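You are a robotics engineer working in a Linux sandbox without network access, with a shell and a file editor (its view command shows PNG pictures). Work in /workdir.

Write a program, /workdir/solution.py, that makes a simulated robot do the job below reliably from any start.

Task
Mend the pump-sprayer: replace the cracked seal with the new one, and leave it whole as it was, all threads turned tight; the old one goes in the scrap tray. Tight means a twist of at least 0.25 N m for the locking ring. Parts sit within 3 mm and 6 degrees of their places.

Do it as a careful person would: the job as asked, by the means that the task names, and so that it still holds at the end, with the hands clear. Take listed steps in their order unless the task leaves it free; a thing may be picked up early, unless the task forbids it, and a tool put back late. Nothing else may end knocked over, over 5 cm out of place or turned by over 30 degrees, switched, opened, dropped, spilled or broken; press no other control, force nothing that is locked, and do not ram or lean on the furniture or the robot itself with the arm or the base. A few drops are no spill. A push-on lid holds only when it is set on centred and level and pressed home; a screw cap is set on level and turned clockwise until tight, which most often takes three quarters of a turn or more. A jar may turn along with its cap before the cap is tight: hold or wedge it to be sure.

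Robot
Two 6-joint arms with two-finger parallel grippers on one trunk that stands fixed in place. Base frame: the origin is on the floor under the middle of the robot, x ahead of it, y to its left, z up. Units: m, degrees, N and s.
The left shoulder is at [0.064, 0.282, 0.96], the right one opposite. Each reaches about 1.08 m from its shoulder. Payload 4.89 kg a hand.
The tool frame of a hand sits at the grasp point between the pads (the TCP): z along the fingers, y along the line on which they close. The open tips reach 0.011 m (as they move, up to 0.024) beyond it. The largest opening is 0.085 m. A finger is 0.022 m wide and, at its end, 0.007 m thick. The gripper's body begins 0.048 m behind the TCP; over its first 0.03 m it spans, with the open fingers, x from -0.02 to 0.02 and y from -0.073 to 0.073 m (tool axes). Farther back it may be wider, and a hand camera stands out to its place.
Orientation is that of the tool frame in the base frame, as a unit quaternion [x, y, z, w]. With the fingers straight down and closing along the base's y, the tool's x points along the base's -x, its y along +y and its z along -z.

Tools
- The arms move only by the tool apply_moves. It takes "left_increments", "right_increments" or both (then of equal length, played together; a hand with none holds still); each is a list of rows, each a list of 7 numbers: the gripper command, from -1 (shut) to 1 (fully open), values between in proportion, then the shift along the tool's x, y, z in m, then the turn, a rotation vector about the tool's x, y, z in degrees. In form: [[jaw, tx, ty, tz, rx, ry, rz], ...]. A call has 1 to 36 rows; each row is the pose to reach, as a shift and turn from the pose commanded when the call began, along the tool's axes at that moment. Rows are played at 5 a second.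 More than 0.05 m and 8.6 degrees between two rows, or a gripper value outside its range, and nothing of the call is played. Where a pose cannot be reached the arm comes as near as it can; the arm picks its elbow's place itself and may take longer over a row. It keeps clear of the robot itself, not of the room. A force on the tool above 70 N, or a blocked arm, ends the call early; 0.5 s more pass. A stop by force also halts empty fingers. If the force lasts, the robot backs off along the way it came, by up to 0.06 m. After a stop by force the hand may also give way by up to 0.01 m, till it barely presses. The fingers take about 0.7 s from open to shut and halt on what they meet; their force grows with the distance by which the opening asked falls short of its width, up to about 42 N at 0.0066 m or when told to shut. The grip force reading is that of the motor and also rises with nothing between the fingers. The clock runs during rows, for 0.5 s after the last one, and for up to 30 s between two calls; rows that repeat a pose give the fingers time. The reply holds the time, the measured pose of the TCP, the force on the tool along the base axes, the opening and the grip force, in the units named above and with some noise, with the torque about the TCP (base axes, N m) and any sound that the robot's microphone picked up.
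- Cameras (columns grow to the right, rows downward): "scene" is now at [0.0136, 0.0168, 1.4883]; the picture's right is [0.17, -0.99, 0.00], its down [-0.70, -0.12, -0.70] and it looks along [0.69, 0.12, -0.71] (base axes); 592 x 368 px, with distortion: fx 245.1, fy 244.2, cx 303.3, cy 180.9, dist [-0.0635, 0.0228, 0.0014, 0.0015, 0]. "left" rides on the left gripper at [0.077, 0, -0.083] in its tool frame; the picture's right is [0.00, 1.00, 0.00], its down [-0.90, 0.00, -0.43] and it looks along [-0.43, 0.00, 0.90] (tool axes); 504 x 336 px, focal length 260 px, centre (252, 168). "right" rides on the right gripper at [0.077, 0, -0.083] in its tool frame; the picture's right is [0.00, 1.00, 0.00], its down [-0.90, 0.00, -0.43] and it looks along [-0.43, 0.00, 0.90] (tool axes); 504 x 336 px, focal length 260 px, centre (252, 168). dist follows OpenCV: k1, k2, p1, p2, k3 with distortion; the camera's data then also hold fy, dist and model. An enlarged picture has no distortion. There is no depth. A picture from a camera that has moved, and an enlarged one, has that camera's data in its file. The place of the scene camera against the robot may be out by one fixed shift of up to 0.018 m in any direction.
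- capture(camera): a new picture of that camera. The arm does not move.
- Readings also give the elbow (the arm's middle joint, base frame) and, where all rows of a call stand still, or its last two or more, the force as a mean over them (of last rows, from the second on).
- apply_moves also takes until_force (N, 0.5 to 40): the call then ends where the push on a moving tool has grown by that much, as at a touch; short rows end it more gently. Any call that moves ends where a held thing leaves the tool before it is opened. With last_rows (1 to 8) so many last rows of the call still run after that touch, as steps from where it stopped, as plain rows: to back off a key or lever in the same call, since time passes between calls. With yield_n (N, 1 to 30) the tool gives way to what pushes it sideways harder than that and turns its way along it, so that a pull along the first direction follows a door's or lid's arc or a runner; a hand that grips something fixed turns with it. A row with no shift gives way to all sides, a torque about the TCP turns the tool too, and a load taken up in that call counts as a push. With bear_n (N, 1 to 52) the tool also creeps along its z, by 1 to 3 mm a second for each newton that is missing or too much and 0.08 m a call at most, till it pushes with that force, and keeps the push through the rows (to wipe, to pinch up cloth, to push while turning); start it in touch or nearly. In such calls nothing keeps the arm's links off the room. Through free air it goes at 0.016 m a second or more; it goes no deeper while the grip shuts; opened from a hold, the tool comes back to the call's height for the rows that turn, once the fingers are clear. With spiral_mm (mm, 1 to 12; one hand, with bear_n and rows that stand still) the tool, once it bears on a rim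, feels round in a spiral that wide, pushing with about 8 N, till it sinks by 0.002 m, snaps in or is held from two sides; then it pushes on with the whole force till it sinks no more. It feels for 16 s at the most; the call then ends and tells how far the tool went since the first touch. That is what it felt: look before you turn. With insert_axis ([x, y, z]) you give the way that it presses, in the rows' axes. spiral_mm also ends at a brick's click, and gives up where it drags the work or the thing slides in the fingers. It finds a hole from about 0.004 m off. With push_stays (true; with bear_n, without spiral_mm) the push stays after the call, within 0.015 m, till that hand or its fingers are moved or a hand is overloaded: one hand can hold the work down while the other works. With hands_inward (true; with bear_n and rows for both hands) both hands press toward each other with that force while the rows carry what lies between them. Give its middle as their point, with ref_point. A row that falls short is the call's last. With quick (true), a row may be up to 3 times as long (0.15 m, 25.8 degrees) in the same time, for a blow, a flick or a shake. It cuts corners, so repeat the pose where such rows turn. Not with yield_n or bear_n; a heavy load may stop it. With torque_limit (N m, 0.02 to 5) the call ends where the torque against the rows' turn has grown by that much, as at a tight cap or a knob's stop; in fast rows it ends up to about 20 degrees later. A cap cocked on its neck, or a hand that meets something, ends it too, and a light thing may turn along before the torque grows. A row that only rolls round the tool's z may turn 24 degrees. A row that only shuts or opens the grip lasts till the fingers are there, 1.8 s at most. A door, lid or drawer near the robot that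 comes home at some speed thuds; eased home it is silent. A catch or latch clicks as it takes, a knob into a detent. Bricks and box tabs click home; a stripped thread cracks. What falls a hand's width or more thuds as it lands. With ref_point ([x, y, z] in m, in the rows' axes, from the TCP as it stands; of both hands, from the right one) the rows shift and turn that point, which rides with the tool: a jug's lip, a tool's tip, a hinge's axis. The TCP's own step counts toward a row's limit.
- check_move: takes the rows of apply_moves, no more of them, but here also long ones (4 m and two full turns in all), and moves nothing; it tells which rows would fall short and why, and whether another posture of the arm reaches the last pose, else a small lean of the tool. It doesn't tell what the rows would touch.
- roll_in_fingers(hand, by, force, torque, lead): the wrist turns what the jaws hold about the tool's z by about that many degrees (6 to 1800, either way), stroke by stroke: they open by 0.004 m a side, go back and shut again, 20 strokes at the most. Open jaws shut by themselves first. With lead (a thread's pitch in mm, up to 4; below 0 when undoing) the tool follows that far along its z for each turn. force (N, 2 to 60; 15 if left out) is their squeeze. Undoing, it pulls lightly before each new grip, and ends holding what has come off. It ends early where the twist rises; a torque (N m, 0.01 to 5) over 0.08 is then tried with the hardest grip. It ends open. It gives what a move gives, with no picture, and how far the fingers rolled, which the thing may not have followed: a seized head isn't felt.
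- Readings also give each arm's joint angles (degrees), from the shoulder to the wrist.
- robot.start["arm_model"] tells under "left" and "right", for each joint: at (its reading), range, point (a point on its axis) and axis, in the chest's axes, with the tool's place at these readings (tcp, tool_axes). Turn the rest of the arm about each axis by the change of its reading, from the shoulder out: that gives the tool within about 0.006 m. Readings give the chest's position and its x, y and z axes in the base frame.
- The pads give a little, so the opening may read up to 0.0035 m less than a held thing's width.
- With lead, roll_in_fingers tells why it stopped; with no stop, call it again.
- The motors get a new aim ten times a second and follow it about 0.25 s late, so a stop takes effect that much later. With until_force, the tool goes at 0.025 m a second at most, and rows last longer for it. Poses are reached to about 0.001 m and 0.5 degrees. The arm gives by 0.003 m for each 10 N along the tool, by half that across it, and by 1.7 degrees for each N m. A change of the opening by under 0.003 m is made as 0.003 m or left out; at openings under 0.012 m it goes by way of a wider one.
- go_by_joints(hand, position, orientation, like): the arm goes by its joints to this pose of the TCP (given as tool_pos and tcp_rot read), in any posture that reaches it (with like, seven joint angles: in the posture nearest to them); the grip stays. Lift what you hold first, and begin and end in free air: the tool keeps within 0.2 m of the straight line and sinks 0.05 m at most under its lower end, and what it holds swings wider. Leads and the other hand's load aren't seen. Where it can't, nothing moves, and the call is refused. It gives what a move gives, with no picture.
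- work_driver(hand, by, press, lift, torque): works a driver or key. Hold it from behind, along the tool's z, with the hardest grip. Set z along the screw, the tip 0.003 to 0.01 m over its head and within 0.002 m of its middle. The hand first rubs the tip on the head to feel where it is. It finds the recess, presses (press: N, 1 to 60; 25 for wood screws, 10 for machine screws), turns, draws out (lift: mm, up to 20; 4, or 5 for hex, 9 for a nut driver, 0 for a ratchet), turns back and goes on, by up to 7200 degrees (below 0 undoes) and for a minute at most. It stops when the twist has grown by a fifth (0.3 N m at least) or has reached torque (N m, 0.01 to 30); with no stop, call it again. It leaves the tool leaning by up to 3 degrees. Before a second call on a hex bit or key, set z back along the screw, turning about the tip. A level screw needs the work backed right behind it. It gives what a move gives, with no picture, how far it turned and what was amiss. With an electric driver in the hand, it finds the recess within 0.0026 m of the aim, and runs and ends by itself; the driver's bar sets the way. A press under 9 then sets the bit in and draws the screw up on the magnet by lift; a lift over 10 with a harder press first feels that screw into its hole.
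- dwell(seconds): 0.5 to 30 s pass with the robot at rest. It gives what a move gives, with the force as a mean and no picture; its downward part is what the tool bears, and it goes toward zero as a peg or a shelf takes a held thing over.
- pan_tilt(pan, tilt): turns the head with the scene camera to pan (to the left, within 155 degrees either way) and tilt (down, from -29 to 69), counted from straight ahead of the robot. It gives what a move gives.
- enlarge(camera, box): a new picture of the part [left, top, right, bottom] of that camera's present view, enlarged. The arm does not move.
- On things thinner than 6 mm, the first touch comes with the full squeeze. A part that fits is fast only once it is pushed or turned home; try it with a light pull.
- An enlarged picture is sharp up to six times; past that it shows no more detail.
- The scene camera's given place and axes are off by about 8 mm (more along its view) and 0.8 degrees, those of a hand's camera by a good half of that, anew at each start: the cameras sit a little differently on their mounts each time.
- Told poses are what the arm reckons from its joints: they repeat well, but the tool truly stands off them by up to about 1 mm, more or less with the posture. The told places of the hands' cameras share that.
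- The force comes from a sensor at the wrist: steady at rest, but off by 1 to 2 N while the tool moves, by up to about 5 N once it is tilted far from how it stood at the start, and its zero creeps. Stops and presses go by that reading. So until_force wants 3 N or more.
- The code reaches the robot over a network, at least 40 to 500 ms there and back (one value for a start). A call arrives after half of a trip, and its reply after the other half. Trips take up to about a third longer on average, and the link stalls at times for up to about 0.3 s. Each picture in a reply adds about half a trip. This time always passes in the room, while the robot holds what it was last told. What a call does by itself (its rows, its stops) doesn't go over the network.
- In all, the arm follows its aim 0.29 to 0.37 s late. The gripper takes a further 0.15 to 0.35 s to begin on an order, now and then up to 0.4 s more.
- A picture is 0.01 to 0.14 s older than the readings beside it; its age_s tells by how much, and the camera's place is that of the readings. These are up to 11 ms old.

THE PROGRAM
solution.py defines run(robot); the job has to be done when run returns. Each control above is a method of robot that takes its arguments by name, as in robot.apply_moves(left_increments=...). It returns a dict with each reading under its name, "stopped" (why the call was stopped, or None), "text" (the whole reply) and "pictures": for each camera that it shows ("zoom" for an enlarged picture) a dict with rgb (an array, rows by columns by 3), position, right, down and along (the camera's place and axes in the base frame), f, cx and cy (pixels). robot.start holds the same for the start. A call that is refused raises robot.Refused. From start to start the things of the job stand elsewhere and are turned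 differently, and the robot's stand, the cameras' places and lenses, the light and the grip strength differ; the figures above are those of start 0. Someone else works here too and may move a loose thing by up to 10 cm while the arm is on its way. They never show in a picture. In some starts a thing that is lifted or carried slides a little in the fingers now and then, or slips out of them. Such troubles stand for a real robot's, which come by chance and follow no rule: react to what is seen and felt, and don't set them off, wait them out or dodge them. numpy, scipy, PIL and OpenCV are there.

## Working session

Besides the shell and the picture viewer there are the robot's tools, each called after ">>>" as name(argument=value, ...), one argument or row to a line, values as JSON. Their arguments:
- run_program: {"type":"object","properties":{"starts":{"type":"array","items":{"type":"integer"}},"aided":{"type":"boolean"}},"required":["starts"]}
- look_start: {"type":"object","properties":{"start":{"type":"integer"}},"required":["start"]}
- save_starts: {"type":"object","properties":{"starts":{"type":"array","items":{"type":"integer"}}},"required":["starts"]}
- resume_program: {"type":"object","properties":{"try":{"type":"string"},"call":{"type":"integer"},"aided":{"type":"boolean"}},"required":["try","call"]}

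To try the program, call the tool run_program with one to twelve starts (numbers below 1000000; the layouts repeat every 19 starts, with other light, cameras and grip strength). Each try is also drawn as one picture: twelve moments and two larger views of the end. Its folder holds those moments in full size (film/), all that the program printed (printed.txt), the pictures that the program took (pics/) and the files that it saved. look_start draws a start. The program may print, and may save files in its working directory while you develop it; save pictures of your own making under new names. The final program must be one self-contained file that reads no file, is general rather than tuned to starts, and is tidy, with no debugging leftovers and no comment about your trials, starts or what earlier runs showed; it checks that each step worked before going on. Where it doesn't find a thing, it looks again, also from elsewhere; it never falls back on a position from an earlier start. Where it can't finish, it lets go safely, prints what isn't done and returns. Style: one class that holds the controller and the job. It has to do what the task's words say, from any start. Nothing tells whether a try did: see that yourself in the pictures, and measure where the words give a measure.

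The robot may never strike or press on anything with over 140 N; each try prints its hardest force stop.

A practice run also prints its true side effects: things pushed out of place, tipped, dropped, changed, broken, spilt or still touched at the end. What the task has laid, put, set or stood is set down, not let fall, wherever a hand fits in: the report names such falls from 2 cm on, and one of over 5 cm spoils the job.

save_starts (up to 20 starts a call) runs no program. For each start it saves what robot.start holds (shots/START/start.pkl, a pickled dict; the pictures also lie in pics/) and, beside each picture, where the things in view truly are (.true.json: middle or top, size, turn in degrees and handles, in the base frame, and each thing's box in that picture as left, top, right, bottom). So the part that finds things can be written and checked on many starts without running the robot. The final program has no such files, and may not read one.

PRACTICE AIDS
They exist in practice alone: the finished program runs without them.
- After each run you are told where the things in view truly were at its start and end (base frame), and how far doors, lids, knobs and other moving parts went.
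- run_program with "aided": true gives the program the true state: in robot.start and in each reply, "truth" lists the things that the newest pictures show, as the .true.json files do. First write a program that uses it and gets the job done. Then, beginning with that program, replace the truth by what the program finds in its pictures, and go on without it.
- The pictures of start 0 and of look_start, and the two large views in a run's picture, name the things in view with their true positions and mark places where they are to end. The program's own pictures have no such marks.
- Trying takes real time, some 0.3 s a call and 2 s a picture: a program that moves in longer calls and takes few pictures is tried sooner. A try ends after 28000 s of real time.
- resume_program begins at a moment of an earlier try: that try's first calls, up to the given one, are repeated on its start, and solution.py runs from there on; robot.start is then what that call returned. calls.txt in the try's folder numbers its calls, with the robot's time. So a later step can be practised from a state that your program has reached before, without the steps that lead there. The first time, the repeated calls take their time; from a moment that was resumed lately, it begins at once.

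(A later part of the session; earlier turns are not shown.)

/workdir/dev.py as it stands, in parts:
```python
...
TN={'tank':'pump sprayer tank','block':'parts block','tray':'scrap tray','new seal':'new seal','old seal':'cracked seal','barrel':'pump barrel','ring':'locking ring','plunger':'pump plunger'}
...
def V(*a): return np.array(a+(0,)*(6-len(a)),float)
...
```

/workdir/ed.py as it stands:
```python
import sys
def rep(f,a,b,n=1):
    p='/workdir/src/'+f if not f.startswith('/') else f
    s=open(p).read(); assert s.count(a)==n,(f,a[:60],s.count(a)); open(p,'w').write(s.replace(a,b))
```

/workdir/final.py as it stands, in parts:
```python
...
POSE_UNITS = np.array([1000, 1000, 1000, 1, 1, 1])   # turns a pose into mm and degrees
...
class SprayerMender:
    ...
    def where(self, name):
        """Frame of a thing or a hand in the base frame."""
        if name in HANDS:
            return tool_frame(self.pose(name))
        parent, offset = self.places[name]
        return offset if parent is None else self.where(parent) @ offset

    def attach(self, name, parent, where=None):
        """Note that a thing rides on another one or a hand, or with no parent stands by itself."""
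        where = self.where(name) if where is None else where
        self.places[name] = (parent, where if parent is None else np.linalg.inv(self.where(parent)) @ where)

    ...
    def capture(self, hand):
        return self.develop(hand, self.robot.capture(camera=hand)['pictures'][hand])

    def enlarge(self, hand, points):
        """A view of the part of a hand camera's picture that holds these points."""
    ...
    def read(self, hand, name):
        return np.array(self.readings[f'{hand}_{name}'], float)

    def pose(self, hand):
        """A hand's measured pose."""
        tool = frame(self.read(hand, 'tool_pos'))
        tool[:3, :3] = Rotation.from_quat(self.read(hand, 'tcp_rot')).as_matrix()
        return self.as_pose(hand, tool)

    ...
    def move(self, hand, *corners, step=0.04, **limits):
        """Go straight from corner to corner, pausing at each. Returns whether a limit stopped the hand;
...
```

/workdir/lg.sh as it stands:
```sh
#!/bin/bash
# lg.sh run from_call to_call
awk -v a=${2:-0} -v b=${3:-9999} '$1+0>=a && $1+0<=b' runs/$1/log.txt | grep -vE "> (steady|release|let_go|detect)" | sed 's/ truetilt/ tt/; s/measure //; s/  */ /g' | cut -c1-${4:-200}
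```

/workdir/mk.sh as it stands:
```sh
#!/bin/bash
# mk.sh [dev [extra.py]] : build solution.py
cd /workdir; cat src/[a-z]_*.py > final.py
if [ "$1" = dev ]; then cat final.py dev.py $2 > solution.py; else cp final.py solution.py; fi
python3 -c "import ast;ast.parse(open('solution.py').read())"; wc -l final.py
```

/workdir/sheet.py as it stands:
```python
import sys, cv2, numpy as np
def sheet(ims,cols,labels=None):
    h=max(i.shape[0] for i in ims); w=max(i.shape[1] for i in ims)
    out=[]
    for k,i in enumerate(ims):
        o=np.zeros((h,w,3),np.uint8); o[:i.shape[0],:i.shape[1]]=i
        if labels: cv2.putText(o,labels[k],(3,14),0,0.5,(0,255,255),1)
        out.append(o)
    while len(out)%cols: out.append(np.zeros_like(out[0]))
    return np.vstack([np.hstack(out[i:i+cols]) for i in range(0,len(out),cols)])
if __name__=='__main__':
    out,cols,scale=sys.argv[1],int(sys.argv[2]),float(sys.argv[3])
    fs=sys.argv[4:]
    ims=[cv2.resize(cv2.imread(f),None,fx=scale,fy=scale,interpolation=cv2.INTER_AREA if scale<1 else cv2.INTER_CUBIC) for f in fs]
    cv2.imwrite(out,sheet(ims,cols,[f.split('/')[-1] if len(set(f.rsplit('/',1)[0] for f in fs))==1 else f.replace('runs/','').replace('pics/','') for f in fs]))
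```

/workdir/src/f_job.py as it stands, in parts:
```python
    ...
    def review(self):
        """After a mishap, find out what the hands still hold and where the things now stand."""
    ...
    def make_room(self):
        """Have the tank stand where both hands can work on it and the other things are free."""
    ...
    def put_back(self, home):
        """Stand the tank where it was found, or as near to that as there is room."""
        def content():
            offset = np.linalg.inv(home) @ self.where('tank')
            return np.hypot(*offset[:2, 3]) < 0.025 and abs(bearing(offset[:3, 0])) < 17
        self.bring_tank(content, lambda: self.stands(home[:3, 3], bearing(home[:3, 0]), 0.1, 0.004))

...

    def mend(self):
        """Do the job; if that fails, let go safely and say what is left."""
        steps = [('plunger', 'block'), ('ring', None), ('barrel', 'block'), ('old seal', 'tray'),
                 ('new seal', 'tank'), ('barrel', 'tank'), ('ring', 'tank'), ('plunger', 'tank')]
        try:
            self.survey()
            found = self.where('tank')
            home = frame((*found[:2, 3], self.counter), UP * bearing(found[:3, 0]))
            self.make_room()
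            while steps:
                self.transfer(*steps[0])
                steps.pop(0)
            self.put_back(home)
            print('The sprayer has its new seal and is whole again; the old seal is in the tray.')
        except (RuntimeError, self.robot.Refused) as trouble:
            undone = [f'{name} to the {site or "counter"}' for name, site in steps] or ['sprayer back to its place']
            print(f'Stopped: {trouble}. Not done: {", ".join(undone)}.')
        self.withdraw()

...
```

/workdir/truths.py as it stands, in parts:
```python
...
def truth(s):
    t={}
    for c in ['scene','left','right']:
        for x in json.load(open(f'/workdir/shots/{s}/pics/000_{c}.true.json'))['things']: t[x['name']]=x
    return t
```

```bash
cd /workdir; cat > tmp/p.py <<'EOF'
from ed import rep
rep('f_job.py','''            self.make_room()
            while steps:
''','''            wedged = self.seal_at_tank()
            self.make_room()
            if wedged:
                self.review()
                if self.seal_at_tank():
                    self.attach('new seal', 'tank')
                    self.put_back(home)
                    raise RuntimeError("the new seal is stuck in the tank's wall, so the sprayer is left unopened")
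            while steps:
''')
rep('f_job.py','''    def mend(self):
''','''    def seal_at_tank(self):
        """Whether the new seal lies so close to the tank that the two may be caught in each other."""
        return np.linalg.norm((self.where('new seal') - self.where('tank'))[:2, 3]) < 0.082

    def mend(self):
''')
EOF
PYTHONPATH=. python3 tmp/p.py; ./mk.sh dev
```

```text
1427 final.py
```

>>> run_program(
  starts=[201,202,203,204,205,206,208,194,193],
  aided=true,
)

```text
start 201: the program ran to its end; ended at 817 s after 304 calls; force stops 0; side effects: none; picture: runs/031_start201/film.png
truly, at the start (base frame, m): pump sprayer tank middle [0.514, 0.126, 0.985], turned -48.0 degrees; new seal middle [0.501, 0.038, 0.917], turned 121.0 degrees; pump barrel middle [0.512, 0.128, 1.036], turned -48.0 degrees; pump plunger middle [0.512, 0.128, 1.069], turned -48.0 degrees; locking ring middle [0.512, 0.128, 1.061], turned -48.0 degrees; scrap top [0.332, 0.101, 0.914], turned -26.0 degrees; parts block middle [0.426, 0.257, 0.935], turned -45.0 degrees; scrap tray middle [0.332, 0.101, 0.922], turned -26.0 degrees; leaflet middle [0.725, 0.263, 1.043], turned -36.0 degrees
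truly, at the end (base frame, m): pump sprayer tank middle [0.512, 0.124, 0.985], turned -48.0 degrees; pump barrel middle [0.51, 0.126, 1.036], turned -18.0 degrees; pump plunger middle [0.51, 0.126, 1.069], turned -48.0 degrees; locking ring middle [0.51, 0.127, 1.061], turned -85.0 degrees; cracked seal middle [0.33, 0.1, 0.921], turned -58.0 degrees; scrap top [0.332, 0.101, 0.914], turned -27.0 degrees; parts block middle [0.427, 0.258, 0.935], turned -44.0 degrees
truly, parts that move: sink unit cupboard door turns from 0 (shut) to 94 (open) degrees: 0 at the start, 0 to 0 on the way, 0 at the end
The sprayer has its new seal and is whole again; the old seal is in the tray.

start 202: the program ran to its end; ended at 635 s after 211 calls; force stops 0; side effects: ps old seal was dropped, not set down; picture: runs/031_start202/film.png
truly, at the start (base frame, m): pump sprayer tank middle [0.776, -0.062, 0.985], turned -97.0 degrees; new seal middle [0.648, -0.076, 0.917], turned 110.0 degrees; pump barrel middle [0.777, -0.059, 1.036], turned -96.0 degrees; pump plunger middle [0.777, -0.059, 1.069], turned -97.0 degrees; locking ring middle [0.777, -0.059, 1.061], turned -97.0 degrees; scrap top [0.524, 0.033, 0.914], turned -48.0 degrees; scrap tray middle [0.524, 0.033, 0.922], turned -48.0 degrees
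truly, at the end (base frame, m): pump sprayer tank middle [0.7, 0.092, 0.985], turned -81.0 degrees; new seal middle [0.648, -0.076, 0.917], turned 110.0 degrees; pump barrel middle [0.589, 0.277, 0.967], turned -46.0 degrees; pump plunger middle [0.549, 0.237, 0.964], turned -76.0 degrees; locking ring middle [0.579, 0.141, 0.925], turned -105.0 degrees; cracked seal middle [0.514, 0.067, 0.93], turned 62.0 degrees; scrap top [0.525, 0.035, 0.914], turned -48.0 degrees
Trying again: the left hand was stopped: stopped in row 11 (left hand): the held thing left the tool; the commanded pose is now the measured one.
Trying again: the right hand cannot get at the old seal.
Trying again: the right hand cannot get at the old seal.
Trying again: the right hand cannot get at the old seal.
Trying again: the right hand cannot get at the old seal.
Trying again: the right hand cannot get at the old seal.
Stopped: the right hand cannot get at the old seal. Not done: old seal to the tray, new seal to the tank, barrel to the tank, ring to the tank, plunger to the tank.

start 203: the program ran to its end; ended at 181 s after 48 calls; force stops 0; side effects: none; picture: runs/031_start203/film.png
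truly, at the start (base frame, m): pump sprayer tank middle [0.82, -0.142, 0.985], turned -29.0 degrees; new seal middle [0.74, -0.132, 0.917], turned 127.0 degrees; pump barrel middle [0.816, -0.14, 1.036], turned -29.0 degrees; pump plunger middle [0.816, -0.14, 1.069], turned -29.0 degrees; locking ring middle [0.816, -0.14, 1.061], turned -29.0 degrees; scrap top [0.652, 0.066, 0.914], turned -44.0 degrees; parts block middle [0.603, 0.151, 0.935], turned -45.0 degrees
truly, at the end (base frame, m): pump sprayer tank middle [0.567, -0.071, 0.985], turned -44.0 degrees; new seal middle [0.74, -0.132, 0.917], turned 127.0 degrees; pump barrel middle [0.564, -0.069, 1.036], turned -44.0 degrees; pump plunger middle [0.564, -0.068, 1.069], turned -44.0 degrees; locking ring middle [0.564, -0.069, 1.061], turned -44.0 degrees; scrap top [0.652, 0.066, 0.914], turned -44.0 degrees
Stopped: the left hand fell short of its aim. Not done: plunger to the block, ring to the counter, barrel to the block, old seal to the tray, new seal to the tank, barrel to the tank, ring to the tank, plunger to the tank.

start 204: the program ran to its end; ended at 90 s after 32 calls; force stops 0; side effects: none; picture: runs/031_start204/film.png
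truly, at the start (base frame, m): pump sprayer tank middle [0.575, -0.014, 0.985], turned -99.0 degrees; new seal middle [0.444, -0.168, 0.917], turned 112.0 degrees; pump barrel middle [0.576, -0.01, 1.036], turned -98.0 degrees; pump plunger middle [0.576, -0.01, 1.069], turned -99.0 degrees; locking ring middle [0.576, -0.01, 1.061], turned -99.0 degrees; scrap top [0.454, 0.216, 0.914], turned -106.0 degrees; scrap tray middle [0.454, 0.216, 0.922], turned -106.0 degrees
truly, at the end (base frame, m): pump sprayer tank middle [0.575, -0.014, 0.985], turned -99.0 degrees; new seal middle [0.444, -0.168, 0.917], turned 112.0 degrees; pump barrel middle [0.576, -0.01, 1.036], turned -98.0 degrees; pump plunger middle [0.576, -0.01, 1.069], turned -99.0 degrees; locking ring middle [0.576, -0.01, 1.061], turned -99.0 degrees; scrap top [0.454, 0.216, 0.914], turned -106.0 degrees; scrap tray middle [0.454, 0.216, 0.922], turned -106.0 degrees
Stopped: there is no clear way for the left hand. Not done: plunger to the block, ring to the counter, barrel to the block, old seal to the tray, new seal to the tank, barrel to the tank, ring to the tank, plunger to the tank.
The left hand could not be taken away: there is no clear way for the left hand.

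start 205: the program ran to its end; ended at 619 s after 211 calls; force stops 0; side effects: ps old seal was dropped, not set down; picture: runs/031_start205/film.png
truly, at the start (base frame, m): pump sprayer tank middle [0.691, 0.024, 0.985], turned 10.0 degrees; new seal middle [0.703, -0.077, 0.917], turned 143.0 degrees; pump barrel middle [0.687, 0.023, 1.036], turned 10.0 degrees; pump plunger middle [0.687, 0.023, 1.069], turned 10.0 degrees; locking ring middle [0.687, 0.023, 1.061], turned 10.0 degrees; scrap top [0.448, 0.046, 0.914], turned -44.0 degrees; scrap tray middle [0.448, 0.046, 0.922], turned -44.0 degrees; parts block middle [0.568, 0.186, 0.935], turned -45.0 degrees
truly, at the end (base frame, m): pump sprayer tank middle [0.654, 0.062, 0.985], turned -110.0 degrees; new seal middle [0.703, -0.077, 0.917], turned 143.0 degrees; pump barrel middle [0.589, 0.207, 0.967], turned 165.0 degrees; pump plunger middle [0.548, 0.167, 0.964], turned -105.0 degrees; locking ring middle [0.76, 0.02, 0.925], turned 15.0 degrees; cracked seal middle [0.157, 0.083, 0.053], turned -109.0 degrees; scrap top [0.448, 0.046, 0.914], turned -44.0 degrees
Trying again: the left hand was stopped: stopped in row 10 (left hand): the held thing left the tool; the commanded pose is now the measured one.
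Trying again: the right hand cannot get at the old seal.
Trying again: the right hand cannot get at the old seal.
Trying again: the right hand cannot get at the old seal.
Trying again: the right hand cannot get at the old seal.
Trying again: the right hand cannot get at the old seal.
Stopped: the right hand cannot get at the old seal. Not done: old seal to the tray, new seal to the tank, barrel to the tank, ring to the tank, plunger to the tank.

start 206: the program ran to its end; ended at 833 s after 285 calls; force stops 0; side effects: none; picture: runs/031_start206/film.png
truly, at the start (base frame, m): pump sprayer tank middle [0.401, -0.058, 0.985], turned -53.0 degrees; new seal middle [0.298, -0.131, 0.917], turned 95.0 degrees; pump barrel middle [0.399, -0.055, 1.036], turned -53.0 degrees; pump plunger middle [0.399, -0.055, 1.069], turned -53.0 degrees; locking ring middle [0.399, -0.055, 1.061], turned -53.0 degrees; scrap top [0.296, 0.169, 0.914], turned -100.0 degrees; parts block middle [0.483, 0.18, 0.935], turned -90.0 degrees; scrap tray middle [0.296, 0.169, 0.922], turned -100.0 degrees; leaflet middle [0.699, -0.102, 1.043], turned -82.0 degrees
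truly, at the end (base frame, m): pump sprayer tank middle [0.402, -0.059, 0.985], turned -53.0 degrees; pump barrel middle [0.4, -0.056, 1.036], turned -23.0 degrees; pump plunger middle [0.401, -0.056, 1.069], turned -67.0 degrees; locking ring middle [0.4, -0.056, 1.061], turned 59.0 degrees; cracked seal middle [0.295, 0.169, 0.921], turned -25.0 degrees; scrap top [0.296, 0.169, 0.914], turned -100.0 degrees
truly, parts that move: sink unit cupboard door turns from 0 (shut) to 94 (open) degrees: 0 at the start, 0 to 0 on the way, 0 at the end
The sprayer has its new seal and is whole again; the old seal is in the tray.

start 208: the program ran to its end; ended at 844 s after 309 calls; force stops 0; side effects: none; picture: runs/031_start208/film.png
truly, at the start (base frame, m): pump sprayer tank middle [0.669, -0.018, 0.985], turned -79.0 degrees; new seal middle [0.53, -0.143, 0.917], turned 132.0 degrees; pump barrel middle [0.668, -0.014, 1.036], turned -79.0 degrees; pump plunger middle [0.668, -0.014, 1.069], turned -79.0 degrees; locking ring middle [0.668, -0.014, 1.061], turned -79.0 degrees; scrap top [0.358, 0.098, 0.914], turned -20.0 degrees; parts block middle [0.462, 0.221, 0.935], turned -45.0 degrees; scrap tray middle [0.358, 0.098, 0.922], turned -20.0 degrees; leaflet middle [0.717, 0.257, 1.043], turned -43.0 degrees
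truly, at the end (base frame, m): pump sprayer tank middle [0.667, -0.017, 0.985], turned -80.0 degrees; pump barrel middle [0.666, -0.014, 1.036], turned -110.0 degrees; pump plunger middle [0.666, -0.014, 1.069], turned -81.0 degrees; locking ring middle [0.666, -0.013, 1.061], turned -41.0 degrees; cracked seal middle [0.358, 0.098, 0.921], turned -96.0 degrees; scrap top [0.358, 0.098, 0.914], turned -20.0 degrees; parts block middle [0.462, 0.221, 0.935], turned -45.0 degrees
truly, parts that move: sink unit cupboard door turns from 0 (shut) to 94 (open) degrees: 0 at the start, 0 to 0 on the way, 0 at the end
The sprayer has its new seal and is whole again; the old seal is in the tray.

start 194: the program ran to its end; ended at 176 s after 50 calls; force stops 1, the hardest at 70 N; side effects: none; picture: runs/031_start194/film.png
truly, at the start (base frame, m): pump sprayer tank middle [0.731, -0.029, 0.985], turned -24.0 degrees; new seal middle [0.703, -0.101, 0.917], turned 157.0 degrees; pump barrel middle [0.728, -0.028, 1.036], turned -24.0 degrees; pump plunger middle [0.728, -0.028, 1.069], turned -24.0 degrees; locking ring middle [0.728, -0.028, 1.061], turned -24.0 degrees; scrap top [0.506, -0.071, 0.914], turned -48.0 degrees; scrap tray middle [0.506, -0.071, 0.922], turned -48.0 degrees; parts block middle [0.532, 0.151, 0.935], turned -45.0 degrees
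truly, at the end (base frame, m): pump sprayer tank middle [0.701, 0.093, 0.985], turned -68.0 degrees; new seal middle [0.703, -0.101, 0.917], turned 157.0 degrees; pump barrel middle [0.699, 0.096, 1.036], turned -68.0 degrees; pump plunger middle [0.699, 0.096, 1.069], turned -68.0 degrees; locking ring middle [0.699, 0.096, 1.061], turned -68.0 degrees; scrap top [0.506, -0.071, 0.914], turned -48.0 degrees
Stopped: the left hand was stopped: stopped in row 12 (left hand): the force on the tool passed its limit at 70 N (the readings are from after the stop); the commanded pose is now the measured one. Not done: plunger to the block, ring to the counter, barrel to the block, old seal to the tray, new seal to the tank, barrel to the tank, ring to the tank, plunger to the tank.

start 193: the program ran to its end; ended at 177 s after 49 calls; force stops 0; side effects: none; picture: runs/031_start193/film.png
truly, at the start (base frame, m): pump sprayer tank middle [0.624, -0.054, 0.985], turned 14.0 degrees; new seal middle [0.649, -0.105, 0.92], turned 150.0 degrees; pump barrel middle [0.621, -0.055, 1.036], turned 14.0 degrees; pump plunger middle [0.62, -0.054, 1.069], turned 17.0 degrees; locking ring middle [0.621, -0.055, 1.061], turned 14.0 degrees; scrap top [0.4, 0.054, 0.914], turned -28.0 degrees; parts block middle [0.497, 0.186, 0.935], turned -45.0 degrees; scrap tray middle [0.4, 0.054, 0.922], turned -28.0 degrees; leaflet middle [0.793, 0.217, 1.043], turned -45.0 degrees
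truly, at the end (base frame, m): pump sprayer tank middle [0.551, -0.014, 0.985], turned -91.0 degrees; new seal middle [0.495, -0.024, 0.92], turned 45.0 degrees; pump barrel middle [0.551, -0.01, 1.036], turned -90.0 degrees; pump plunger middle [0.551, -0.01, 1.069], turned -88.0 degrees; locking ring middle [0.551, -0.01, 1.061], turned -91.0 degrees; scrap top [0.4, 0.054, 0.914], turned -28.0 degrees
Stopped: the left hand fell short of its aim. Not done: plunger to the block, ring to the counter, barrel to the block, old seal to the tray, new seal to the tank, barrel to the tank, ring to the tank, plunger to the tank.
```

```bash
cd /workdir; for r in 202 205; do echo == $r; n=$(grep "transfer old seal" runs/031_start$r/log.txt | awk '{print $1}'); ./lg.sh 031_start$r $n $((n+32)) 190 | tail -n +3 | grep -v "travel left \[.* 12[0-9][0-9]\."; done; echo; ./lg.sh 031_start204 25 40 170; ./lg.sh 031_start194 44 52 150
```

```text
== 202
 131 419.8 > transfer old seal tray
 131 419.8 > take old seal
 131 419.8 > grasp left old seal
 131 419.8 travel left [ 699.7 93.9 1126.9 204. 0. 0. ]
 133 427.3 guarded left free short [ 0. -0.4 0. ] z 1126.9 F [0.3 0.5 0.1]
 134 427.3 tank on None: ok e0.72 c0.88 at [699.1 93.7 912.2] lean 0.0 moved [-0.8 -0.2 2.1] err [-0.4 -1.8 2.2] tt 0 yawerr 0.0 
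 134 427.3 old seal on tank: ok e0.93 c0.95 at [ 699.5 94.1 1053. ] lean 1.0 moved [ 0.6 0.4 -0.9] err [ 0.6 -0.8 -1. ] tt 0 rel [ -0.3 0.5 140.9] 
 136 433.2 guarded left free short [ 0.2 -0.7 0.3] z 1083.3 F [-0.1 0.1 0.4]
 137 433.2 tank on None: ok e0.71 c0.89 at [699.3 94. 912.4] lean 0.0 moved [0.2 0.3 0.2] err [-0.2 -1.4 2.4] tt 0 yawerr 0.0 
 137 433.2 old seal on tank: ok e0.87 c0.95 at [ 699.8 94.7 1053.2] lean 0.1 moved [ 0.1 0.3 -0. ] err [ 0.8 -0.3 -0.8] tt 0 rel [ -0.6 0.6 140.8] 
 138 436.8 grip left 0.028 -> 0.0313 N 7.7 F [0. 0. 2.8]
 139 439.9 guarded left free short [-0.3 0. -1. ] z 1113.1 F [ 0.1 0.2 -0.5]
 140 439.9 old seal on left: ok e0.81 c0.92 at [ 700. 93.4 1082.3] lean 0.2 moved [ 0.6 -1.3 0.1] err [ 0. -0.6 -0.7] tt 0 rel [-0.6 -0.6 30.8] w 31.3 N 6.7
 141 443.0 grip right 0.06 -> 0.0599 N 0.0 F [ 1.9 -0.1 -0.8]
 142 445.2 travel right [ 360. -420. 1300. 180. 0. 0.]
 143 451.6 > set_down left old seal tray
 143 451.6 travel left [548.1 37.8 974.8 191.9 0. -0.2]
 144 454.7 !! apply_moves ['heard: thud', 'stopped in row 11 (left hand): the held thing left the tool; the commanded pose is now the measured one']
 144 454.7 RAISE set_down RuntimeError('the left hand was stopped: stopped in row 11 (left hand): the held thing left the tool; the commanded pose is now the measured one')
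 144 454.7 > review
 156 478.4 tank on None: ok e0.84 c0.93 at [699.7 93.4 911.2] lean 0.0 moved [ 0.5 -0.6 -1.2] err [ 0.3 -2.1 1.2] tt 0 yawerr 0.3 
 156 478.4 old seal on None: FAIL e0.03 c-1.00 at [ 548.9 38.2 1128.8] lean 0.3 moved [0. 0. 0.] err [ 34.8 -28.8 205.8] tt 43 
 156 478.4 old seal on None: FAIL e0.62 c0.47 at [507.4 70. 910. ] lean 0.0 moved [0. 0. 0.] err [ -6.6 3. -13. ] tt 43 
 156 478.4 old seal on None: ok e0.74 c0.95 at [546.4 228.9 910. ] lean 0.0 moved [ 4.8 2.7 -0. ] err [ 32.4 161.9 -13. ] tt 43 
 156 478.4 ring on None: ok e0.97 c0.97 at [579.8 139.3 910.2] lean 0.0 moved [ 0.5 -0.5 -0.1] err [ 0.8 -1.7 0.2] tt 0 
 156 478.4 block on None: ok e0.90 c0.97 at [568.6 255.4 910.1] lean 0.0 moved [ 0.7 -0.4 -0. ] err [ 0.6 -1.6 0.1] tt 0 
 156 478.4 tray on None: ok e0.86 c0.98 at [524.8 33.7 910. ] lean 0.0 moved [ 0.5 1.4 -0.1] err [-0.2 -1.3 0.5] tt 0 
 156 478.4 new seal on None: ok e0.83 c0.97 at [647.6 -77.2 910.4] lean 0.0 moved [-0.2 0. -0.5] err [-0.4 -1.2 0.4] tt 0 
 156 478.4 > take old seal
 156 478.4 travel left [ 360. 420. 1300. 180. 0. 0.]
 157 492.0 > grasp right old seal
 157 492.0 RAISE grasp RuntimeError('the right hand cannot get at the old seal')
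 157 492.0 RAISE take RuntimeError('the right hand cannot get at the old seal')
 157 492.0 > review
== 205
 131 411.3 > transfer old seal tray
 131 411.3 > take old seal
 131 411.3 > grasp left old seal
 131 411.3 travel left [ 654.6 65.3 1126.7 234.9 0. 0. ]
 133 417.9 guarded left free short [-0. 0.3 0.3] z 1127.0 F [-0.2 0.3 0.6]
 134 417.9 tank on None: ok e0.55 c0.85 at [654.2 64.9 910.2] lean 0.0 moved [-1.2 0.4 0.1] err [-1. -0.4 0.2] tt 0 yawerr -0.1 
 134 417.9 old seal on tank: ok e0.88 c0.91 at [ 655.1 66.1 1052.5] lean 0.5 moved [1.7 0.4 0.7] err [ 0.2 1. -1.5] tt 0 rel [ -1.4 0.5 142.3] 
 136 423.5 guarded left free short [-0.8 0. 0.3] z 1082.8 F [0. 0.1 0.3]
 137 423.5 tank on None: ok e0.68 c0.86 at [654.4 64.9 910.2] lean 0.0 moved [ 0.1 -0. 0. ] err [-0.8 -0.4 0.2] tt 0 yawerr -0.1 
 137 423.5 old seal on tank: ok e0.81 c0.88 at [ 655.3 65.7 1053.1] lean 0.2 moved [-0. -0.3 0.5] err [ 0.2 0.7 -0.9] tt 0 rel [ -1.1 0.5 142.8] 
 138 426.4 grip left 0.028 -> 0.0311 N 7.6 F [-0.3 0.8 3.8]
 139 429.4 guarded left free short [ 0.1 0. -2.1] z 1112.9 F [ 0. 0.1 -0.2]
 140 429.4 old seal on left: ok e0.86 c0.91 at [ 654.1 65.8 1082.2] lean 0.7 moved [-1.2 0.1 1.2] err [ 0.2 -0.1 0.2] tt 0 rel [ 0.7 -0. 30.7] w 31.1 N 7.9
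 141 432.6 grip right 0.06 -> 0.0596 N 0.0 F [ 0.6 0.5 -1.6]
 142 434.7 travel right [ 360. -420. 1300. 180. 0. 0.]
 143 442.5 > set_down left old seal tray
 143 442.5 travel left [454.3 70.2 974.4 256.7 0.7 -0.4]
 144 445.3 !! apply_moves ['heard: thud', 'stopped in row 10 (left hand): the held thing left the tool; the commanded pose is now the measured one']
 144 445.3 RAISE set_down RuntimeError('the left hand was stopped: stopped in row 10 (left hand): the held thing left the tool; the commanded pose is now the measured one')
 144 445.3 > review
 145 450.4 !! apply_moves ['heard: thud']
 156 469.6 tank on None: ok e0.80 c0.93 at [654.3 65.1 910.8] lean 0.0 moved [-0.1 0.2 0.6] err [-0.8 -0.3 0.8] tt 0 yawerr 1.8 
 156 469.6 old seal on None: FAIL e0.05 c-1.00 at [ 486.7 70.1 1128.8] lean 0.4 moved [0. 0. 0.] err [ 329.7 -12.9 1082.8] tt 0 
 156 469.6 old seal on None: ok e0.78 c0.81 at [535.9 158.1 909.7] lean 0.0 moved [5.1 7.3 0. ] err [378.9 75.1 863.7] tt 0 
 156 469.6 ring on None: ok e0.81 c0.91 at [761.1 18.9 910. ] lean 0.0 moved [ 1.3 -0.3 0. ] err [ 1.1 -1.1 -0. ] tt 0 
 156 469.6 block on None: ok e0.89 c0.96 at [567.8 186.6 910.4] lean 0.0 moved [0.4 0.5 0.1] err [-0.2 0.6 0.4] tt 0 
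 156 469.6 tray on None: ok e0.91 c0.99 at [447.9 45.7 909.9] lean 0.0 moved [-0.4 0.1 -0.3] err [-0.1 -0.3 0.4] tt 0 
 156 469.6 new seal on None: ok e0.82 c0.95 at [703. -76.9 910.4] lean 0.0 moved [-0.8 0.1 -0.2] err [-0. 0.1 0.4] tt 0 
 156 469.6 > take old seal
 156 469.6 travel left [ 360. 420. 1300. 180. 0. 0.]
 157 481.6 > grasp right old seal
 157 481.6 RAISE grasp RuntimeError('the right hand cannot get at the old seal')
 157 481.6 RAISE take RuntimeError('the right hand cannot get at the old seal')
 157 481.6 > review

 25 49.4 travel left [ 392.5 -8.8 1271.6 202.8 0. 0. ]
 27 53.7 travel left [ 343.5 54.4 1271.6 237.8 -15. 0. ]
 29 56.2 > calibrate left
 29 56.2 = True counter 910.7 {'left': array([ 4.2, -0.5, -4.7]), 'right': array([ 4.8, 2.2, -3.9])}
 29 56.2 > find tank
 29 56.2 travel left [ 343.5 54.4 1270.7 237.8 -15. 0. ]
 31 87.6 travel left [ 360. 420. 1300. 180. 0. 0.]
 31 87.6 RAISE find RuntimeError('there is no clear way for the left hand')
 31 87.6 RAISE survey RuntimeError('there is no clear way for the left hand')
 31 87.6 > withdraw
 31 87.6 travel left [ 360. 420. 1300. 180. 0. 0.]
 31 87.6 travel right [ 360. -420. 1300. 180. 0. 0.]
 32 90.1 END cpu 35
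 44 157.2 guarded right stop short [-0.9 0.6 9. ] z 1082.6 F [-0.3 0. -1.4]
 45 159.2 grip right 0.078 -> 0.0784 N 0.1 F [-0.5 -0.3 0.3]
 47 161.3 tank on None: ok e0.73 c0.92 at [698.7 96.3 913.1] lean 0.0 moved [-1. 0.3 0.4] err [-0.9 0.1 3.1] tt 0 yawerr 0.9 
 47 161.3 > review
 47 161.3 travel left [ 613. 139.7 1270.2 153.1 0. 0. ]
 48 165.6 !! apply_moves ['stops so far: 1, the hardest at 70 N', 'stopped in row 12 (left hand): the force on the tool passed its limit at 70 N (the 
 48 165.6 RAISE review RuntimeError('the left hand was stopped: stopped in row 12 (left hand): the force on the tool passed its limit at 70 N (the rea
 48 165.6 > withdraw
 48 165.6 travel left [ 360. 420. 1300. 180. 0. 0.]
 49 169.1 !! apply_moves ['stops so far: 1, the hardest at 70 N']
 49 169.1 travel right [ 360. -420. 1300. 180. 0. 0.]
 50 176.2 !! apply_moves ['stops so far: 1, the hardest at 70 N']
 50 176.2 END cpu 52
```

```bash
cd /workdir; cat > tmp/x6.py <<'EOF'
def MAIN(d):
    d.readings=d.robot.dwell(seconds=0.5); d.openings['left']=0.028
    def st(t):
        z=d.robot.enlarge(camera='left',box=[152,150,352,283]); cv2.imwrite('x%03d_%s.jpg'%(d.robot.n,t),z['pictures']['zoom']['rgb'][:,:,::-1])
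        s=d.robot.truth[TN['old seal']]
        print(t,'%.1f'%d.robot.clock,(d.pose('left')*POSE_UNITS).round(1),'w %.1f'%(d.read('left','gripper_width')*1000),d.read('left','finger_force'),d.readings['stopped'],np.array(s['centre'])*1000-d.pose('left')[:3]*1000,s['tilt'],s['size'])
    st('start')
    P=d.pose('left')
    for k in range(2):
        d.readings=d.robot.dwell(seconds=10); st('wait')
    for k in range(1,5):
        try: d.move('left',P+V(-.038*k,-.014*k,0),step=.01)
        except RuntimeError as e: print(e)
        st('slow')
    for k in range(4):
        try: d.move('left',P+V(-.038*4*(k%2),-.014*4*(k%2),0),step=.04)
        except RuntimeError as e: print(e)
        st('fast')
EOF
./mk.sh dev tmp/x6.py
```

```text
1427 final.py
```

>>> resume_program(
  try="031_start202",
  call=143,
  aided=true,
)

```text
start 202: the program ran to its end; ended at 499 s after 22 calls; force stops 0; side effects: ps old seal was dropped, not set down; picture: runs/032_start202/film.png
truly, at the start (base frame, m): pump sprayer tank middle [0.776, -0.062, 0.985], turned -97.0 degrees; new seal middle [0.648, -0.076, 0.917], turned 110.0 degrees; pump barrel middle [0.777, -0.059, 1.036], turned -96.0 degrees; pump plunger middle [0.777, -0.059, 1.069], turned -97.0 degrees; locking ring middle [0.777, -0.059, 1.061], turned -97.0 degrees; scrap top [0.524, 0.033, 0.914], turned -48.0 degrees; scrap tray middle [0.524, 0.033, 0.922], turned -48.0 degrees
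truly, at the end (base frame, m): pump sprayer tank middle [0.7, 0.092, 0.985], turned -81.0 degrees; new seal middle [0.648, -0.075, 0.917], turned 102.0 degrees; pump barrel middle [0.589, 0.277, 0.967], turned -46.0 degrees; pump plunger middle [0.549, 0.237, 0.964], turned -76.0 degrees; locking ring middle [0.579, 0.141, 0.925], turned -105.0 degrees; cracked seal middle [0.698, -0.027, 0.917], turned 172.0 degrees; scrap top [0.524, 0.033, 0.914], turned -48.0 degrees; scrap tray middle [0.524, 0.033, 0.922], turned -48.0 degrees; parts block middle [0.568, 0.257, 0.935], turned -45.0 degrees; leaflet middle [0.828, 0.266, 1.043], turned -44.0 degrees
start 453.0 [ 699.4   93.7 1113.   204.3   -0.1   -0. ] w 31.3 7.8 None [  0.6   0.3 -23. ] 0 [0.045, 0.045, 0.014]
wait 464.4 [ 699.4   93.7 1113.   204.3   -0.1   -0. ] w 31.3 6.9 None [  0.6   0.3 -23. ] 0 [0.045, 0.045, 0.014]
wait 475.7 [ 699.4   93.7 1113.   204.3   -0.1   -0. ] w 31.3 7.8 None [  0.6   0.3 -23. ] 0 [0.045, 0.045, 0.014]
slow 478.7 [ 661.6   80.1 1112.8  204.3   -0.1   -0. ] w 31.3 7.4 None [  0.4  -0.1 -22.8] 0 [0.045, 0.045, 0.014]
slow 481.8 [ 623.1   65.  1113.3  204.3   -0.1   -0. ] w 31.3 7.6 None [  0.9   0.  -23.3] 0 [0.045, 0.045, 0.014]
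slow 484.5 [ 585.4   52.3 1112.9  204.3   -0.1   -0. ] w 31.3 7.4 None [  0.6  -0.3 -22.9] 0 [0.045, 0.045, 0.014]
slow 487.4 [ 547.4   37.8 1112.4  204.3   -0.1   -0. ] w 31.3 7.0 None [  0.6   0.2 -23.4] 0 [0.045, 0.045, 0.014]
the left hand was stopped: stopped in row 5 (left hand): the held thing left the tool; the commanded pose is now the measured one
fast 489.9 [ 684.5   87.6 1113.6  204.2   -0.2   -0. ] w 27.3 0.2 stopped in row 5 (left hand): the held thing left the tool; the commanded pose is now the measured one [  13.5 -115.6 -194.6] 7 [0.045, 0.045, 0.014]
fast 492.7 [ 547.3   38.1 1112.8  204.3   -0.1   -0. ] w 27.3 0.1 None [ 150.7  -65.1 -195.8] 0 [0.045, 0.045, 0.014]
fast 495.7 [ 699.4   93.7 1112.8  204.3   -0.1   -0. ] w 27.3 0.0 None [  -1.4 -120.7 -195.8] 0 [0.045, 0.045, 0.014]
fast 498.6 [ 547.6   37.6 1112.5  204.3   -0.1   -0. ] w 27.3 0.0 None [ 150.4  -64.6 -195.5] 0 [0.045, 0.045, 0.014]
```

```bash
cd /workdir; ls runs/032_start202/x*; python3 sheet.py tmp/o.png 3 1 runs/032_start202/x002_start.jpg runs/032_start202/x014_slow.jpg runs/031_start202/m140_oldseal.jpg $(ls runs/031_start201/m*newseal.jpg | tail -5 | head -3)
```

```text
runs/032_start202/x002_start.jpg
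runs/032_start202/x004_wait.jpg
runs/032_start202/x006_wait.jpg
runs/032_start202/x008_slow.jpg
runs/032_start202/x010_slow.jpg
runs/032_start202/x012_slow.jpg
runs/032_start202/x014_slow.jpg
runs/032_start202/x016_fast.jpg
runs/032_start202/x018_fast.jpg
runs/032_start202/x020_fast.jpg
runs/032_start202/x022_fast.jpg
```

View /workdir/tmp/o.png

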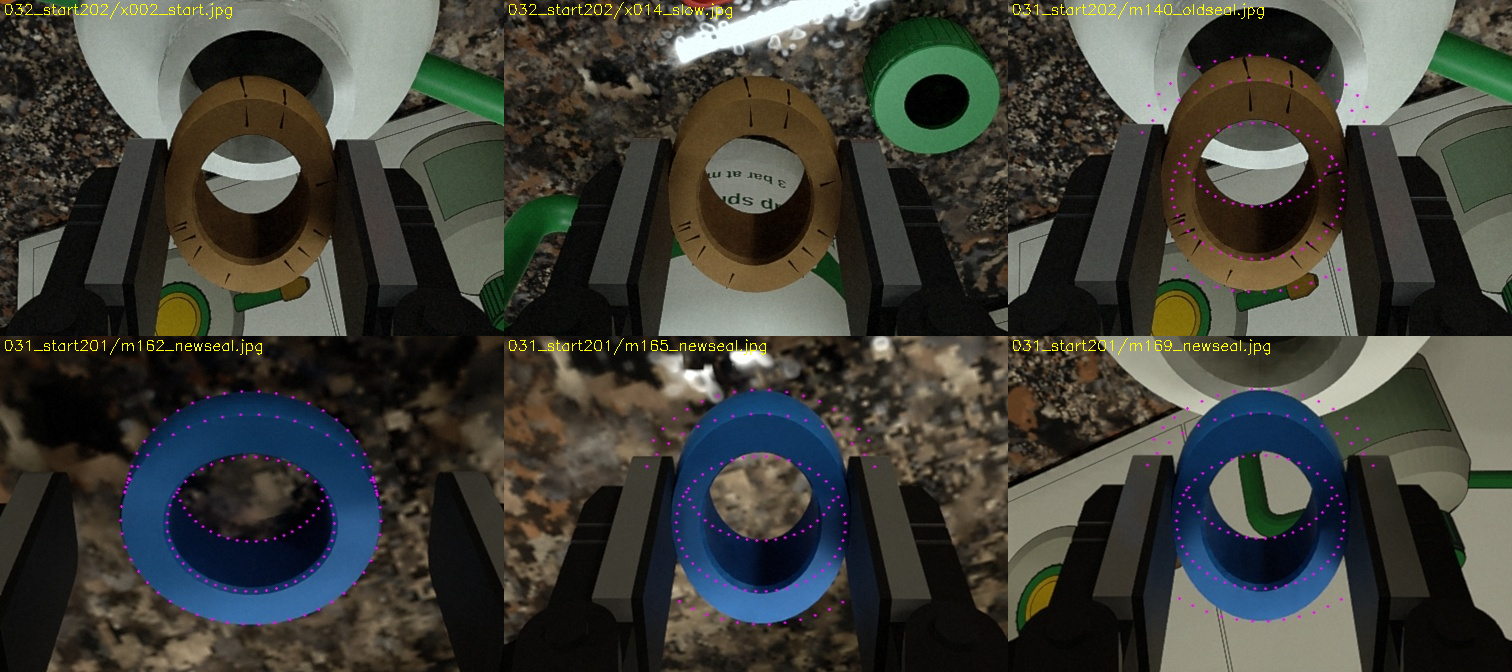

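```bash
cd /workdir; cat > tmp/x6.py <<'EOF'
def MAIN(d):
    d.readings=d.robot.dwell(seconds=0.5); d.openings['left']=0.028
    def st(t):
        d.robot.capture(camera='left')
        s=d.robot.truth[TN['old seal']]
        print(t,'%.1f'%d.robot.clock,'w %.1f'%(d.read('left','gripper_width')*1000),d.read('left','finger_force'),np.array(s['centre'])*1000-d.pose('left')[:3]*1000,s['tilt'])
    P=d.pose('left')
    for step in (.01,.02,.03,.04):
        for k in range(1,7):
            try: d.move('left',P+V(-.038*4*(k%2),-.014*4*(k%2),0),step=step)
            except RuntimeError as e: print(k,e); st(step); return
        st(step)
EOF
./mk.sh dev tmp/x6.py
```

```text
1427 final.py
```

>>> resume_program(
  try="031_start202",
  call=143,
  aided=true,
)

```text
start 202: the program ran to its end; ended at 506 s after 17 calls; force stops 0; side effects: ps old seal was dropped, not set down; picture: runs/033_start202/film.png
truly, at the start (base frame, m): pump sprayer tank middle [0.776, -0.062, 0.985], turned -97.0 degrees; new seal middle [0.648, -0.076, 0.917], turned 110.0 degrees; pump barrel middle [0.777, -0.059, 1.036], turned -96.0 degrees; pump plunger middle [0.777, -0.059, 1.069], turned -97.0 degrees; locking ring middle [0.777, -0.059, 1.061], turned -97.0 degrees; scrap top [0.524, 0.033, 0.914], turned -48.0 degrees; scrap tray middle [0.524, 0.033, 0.922], turned -48.0 degrees
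truly, at the end (base frame, m): pump sprayer tank middle [0.7, 0.092, 0.985], turned -81.0 degrees; new seal middle [0.648, -0.076, 0.917], turned 110.0 degrees; pump barrel middle [0.589, 0.277, 0.967], turned -46.0 degrees; pump plunger middle [0.549, 0.237, 0.964], turned -76.0 degrees; locking ring middle [0.579, 0.143, 0.925], turned -109.0 degrees; cracked seal middle [0.579, 0.075, 0.917], turned -85.0 degrees; scrap top [0.521, 0.031, 0.914], turned -50.0 degrees; scrap tray middle [0.521, 0.031, 0.922], turned -50.0 degrees; parts block middle [0.568, 0.257, 0.935], turned -45.0 degrees; leaflet middle [0.828, 0.266, 1.043], turned -44.0 degrees
0.01 482.4 w 31.3 7.1 [  0.6   0.2 -23.3] 0
0.02 502.5 w 31.3 6.8 [  0.3  -0.2 -22.9] 0
1 the left hand was stopped: stopped in row 6 (left hand): the held thing left the tool; the commanded pose is now the measured one
0.03 505.3 w 27.3 0.0 [  26.5   34.9 -195.9] 0
```

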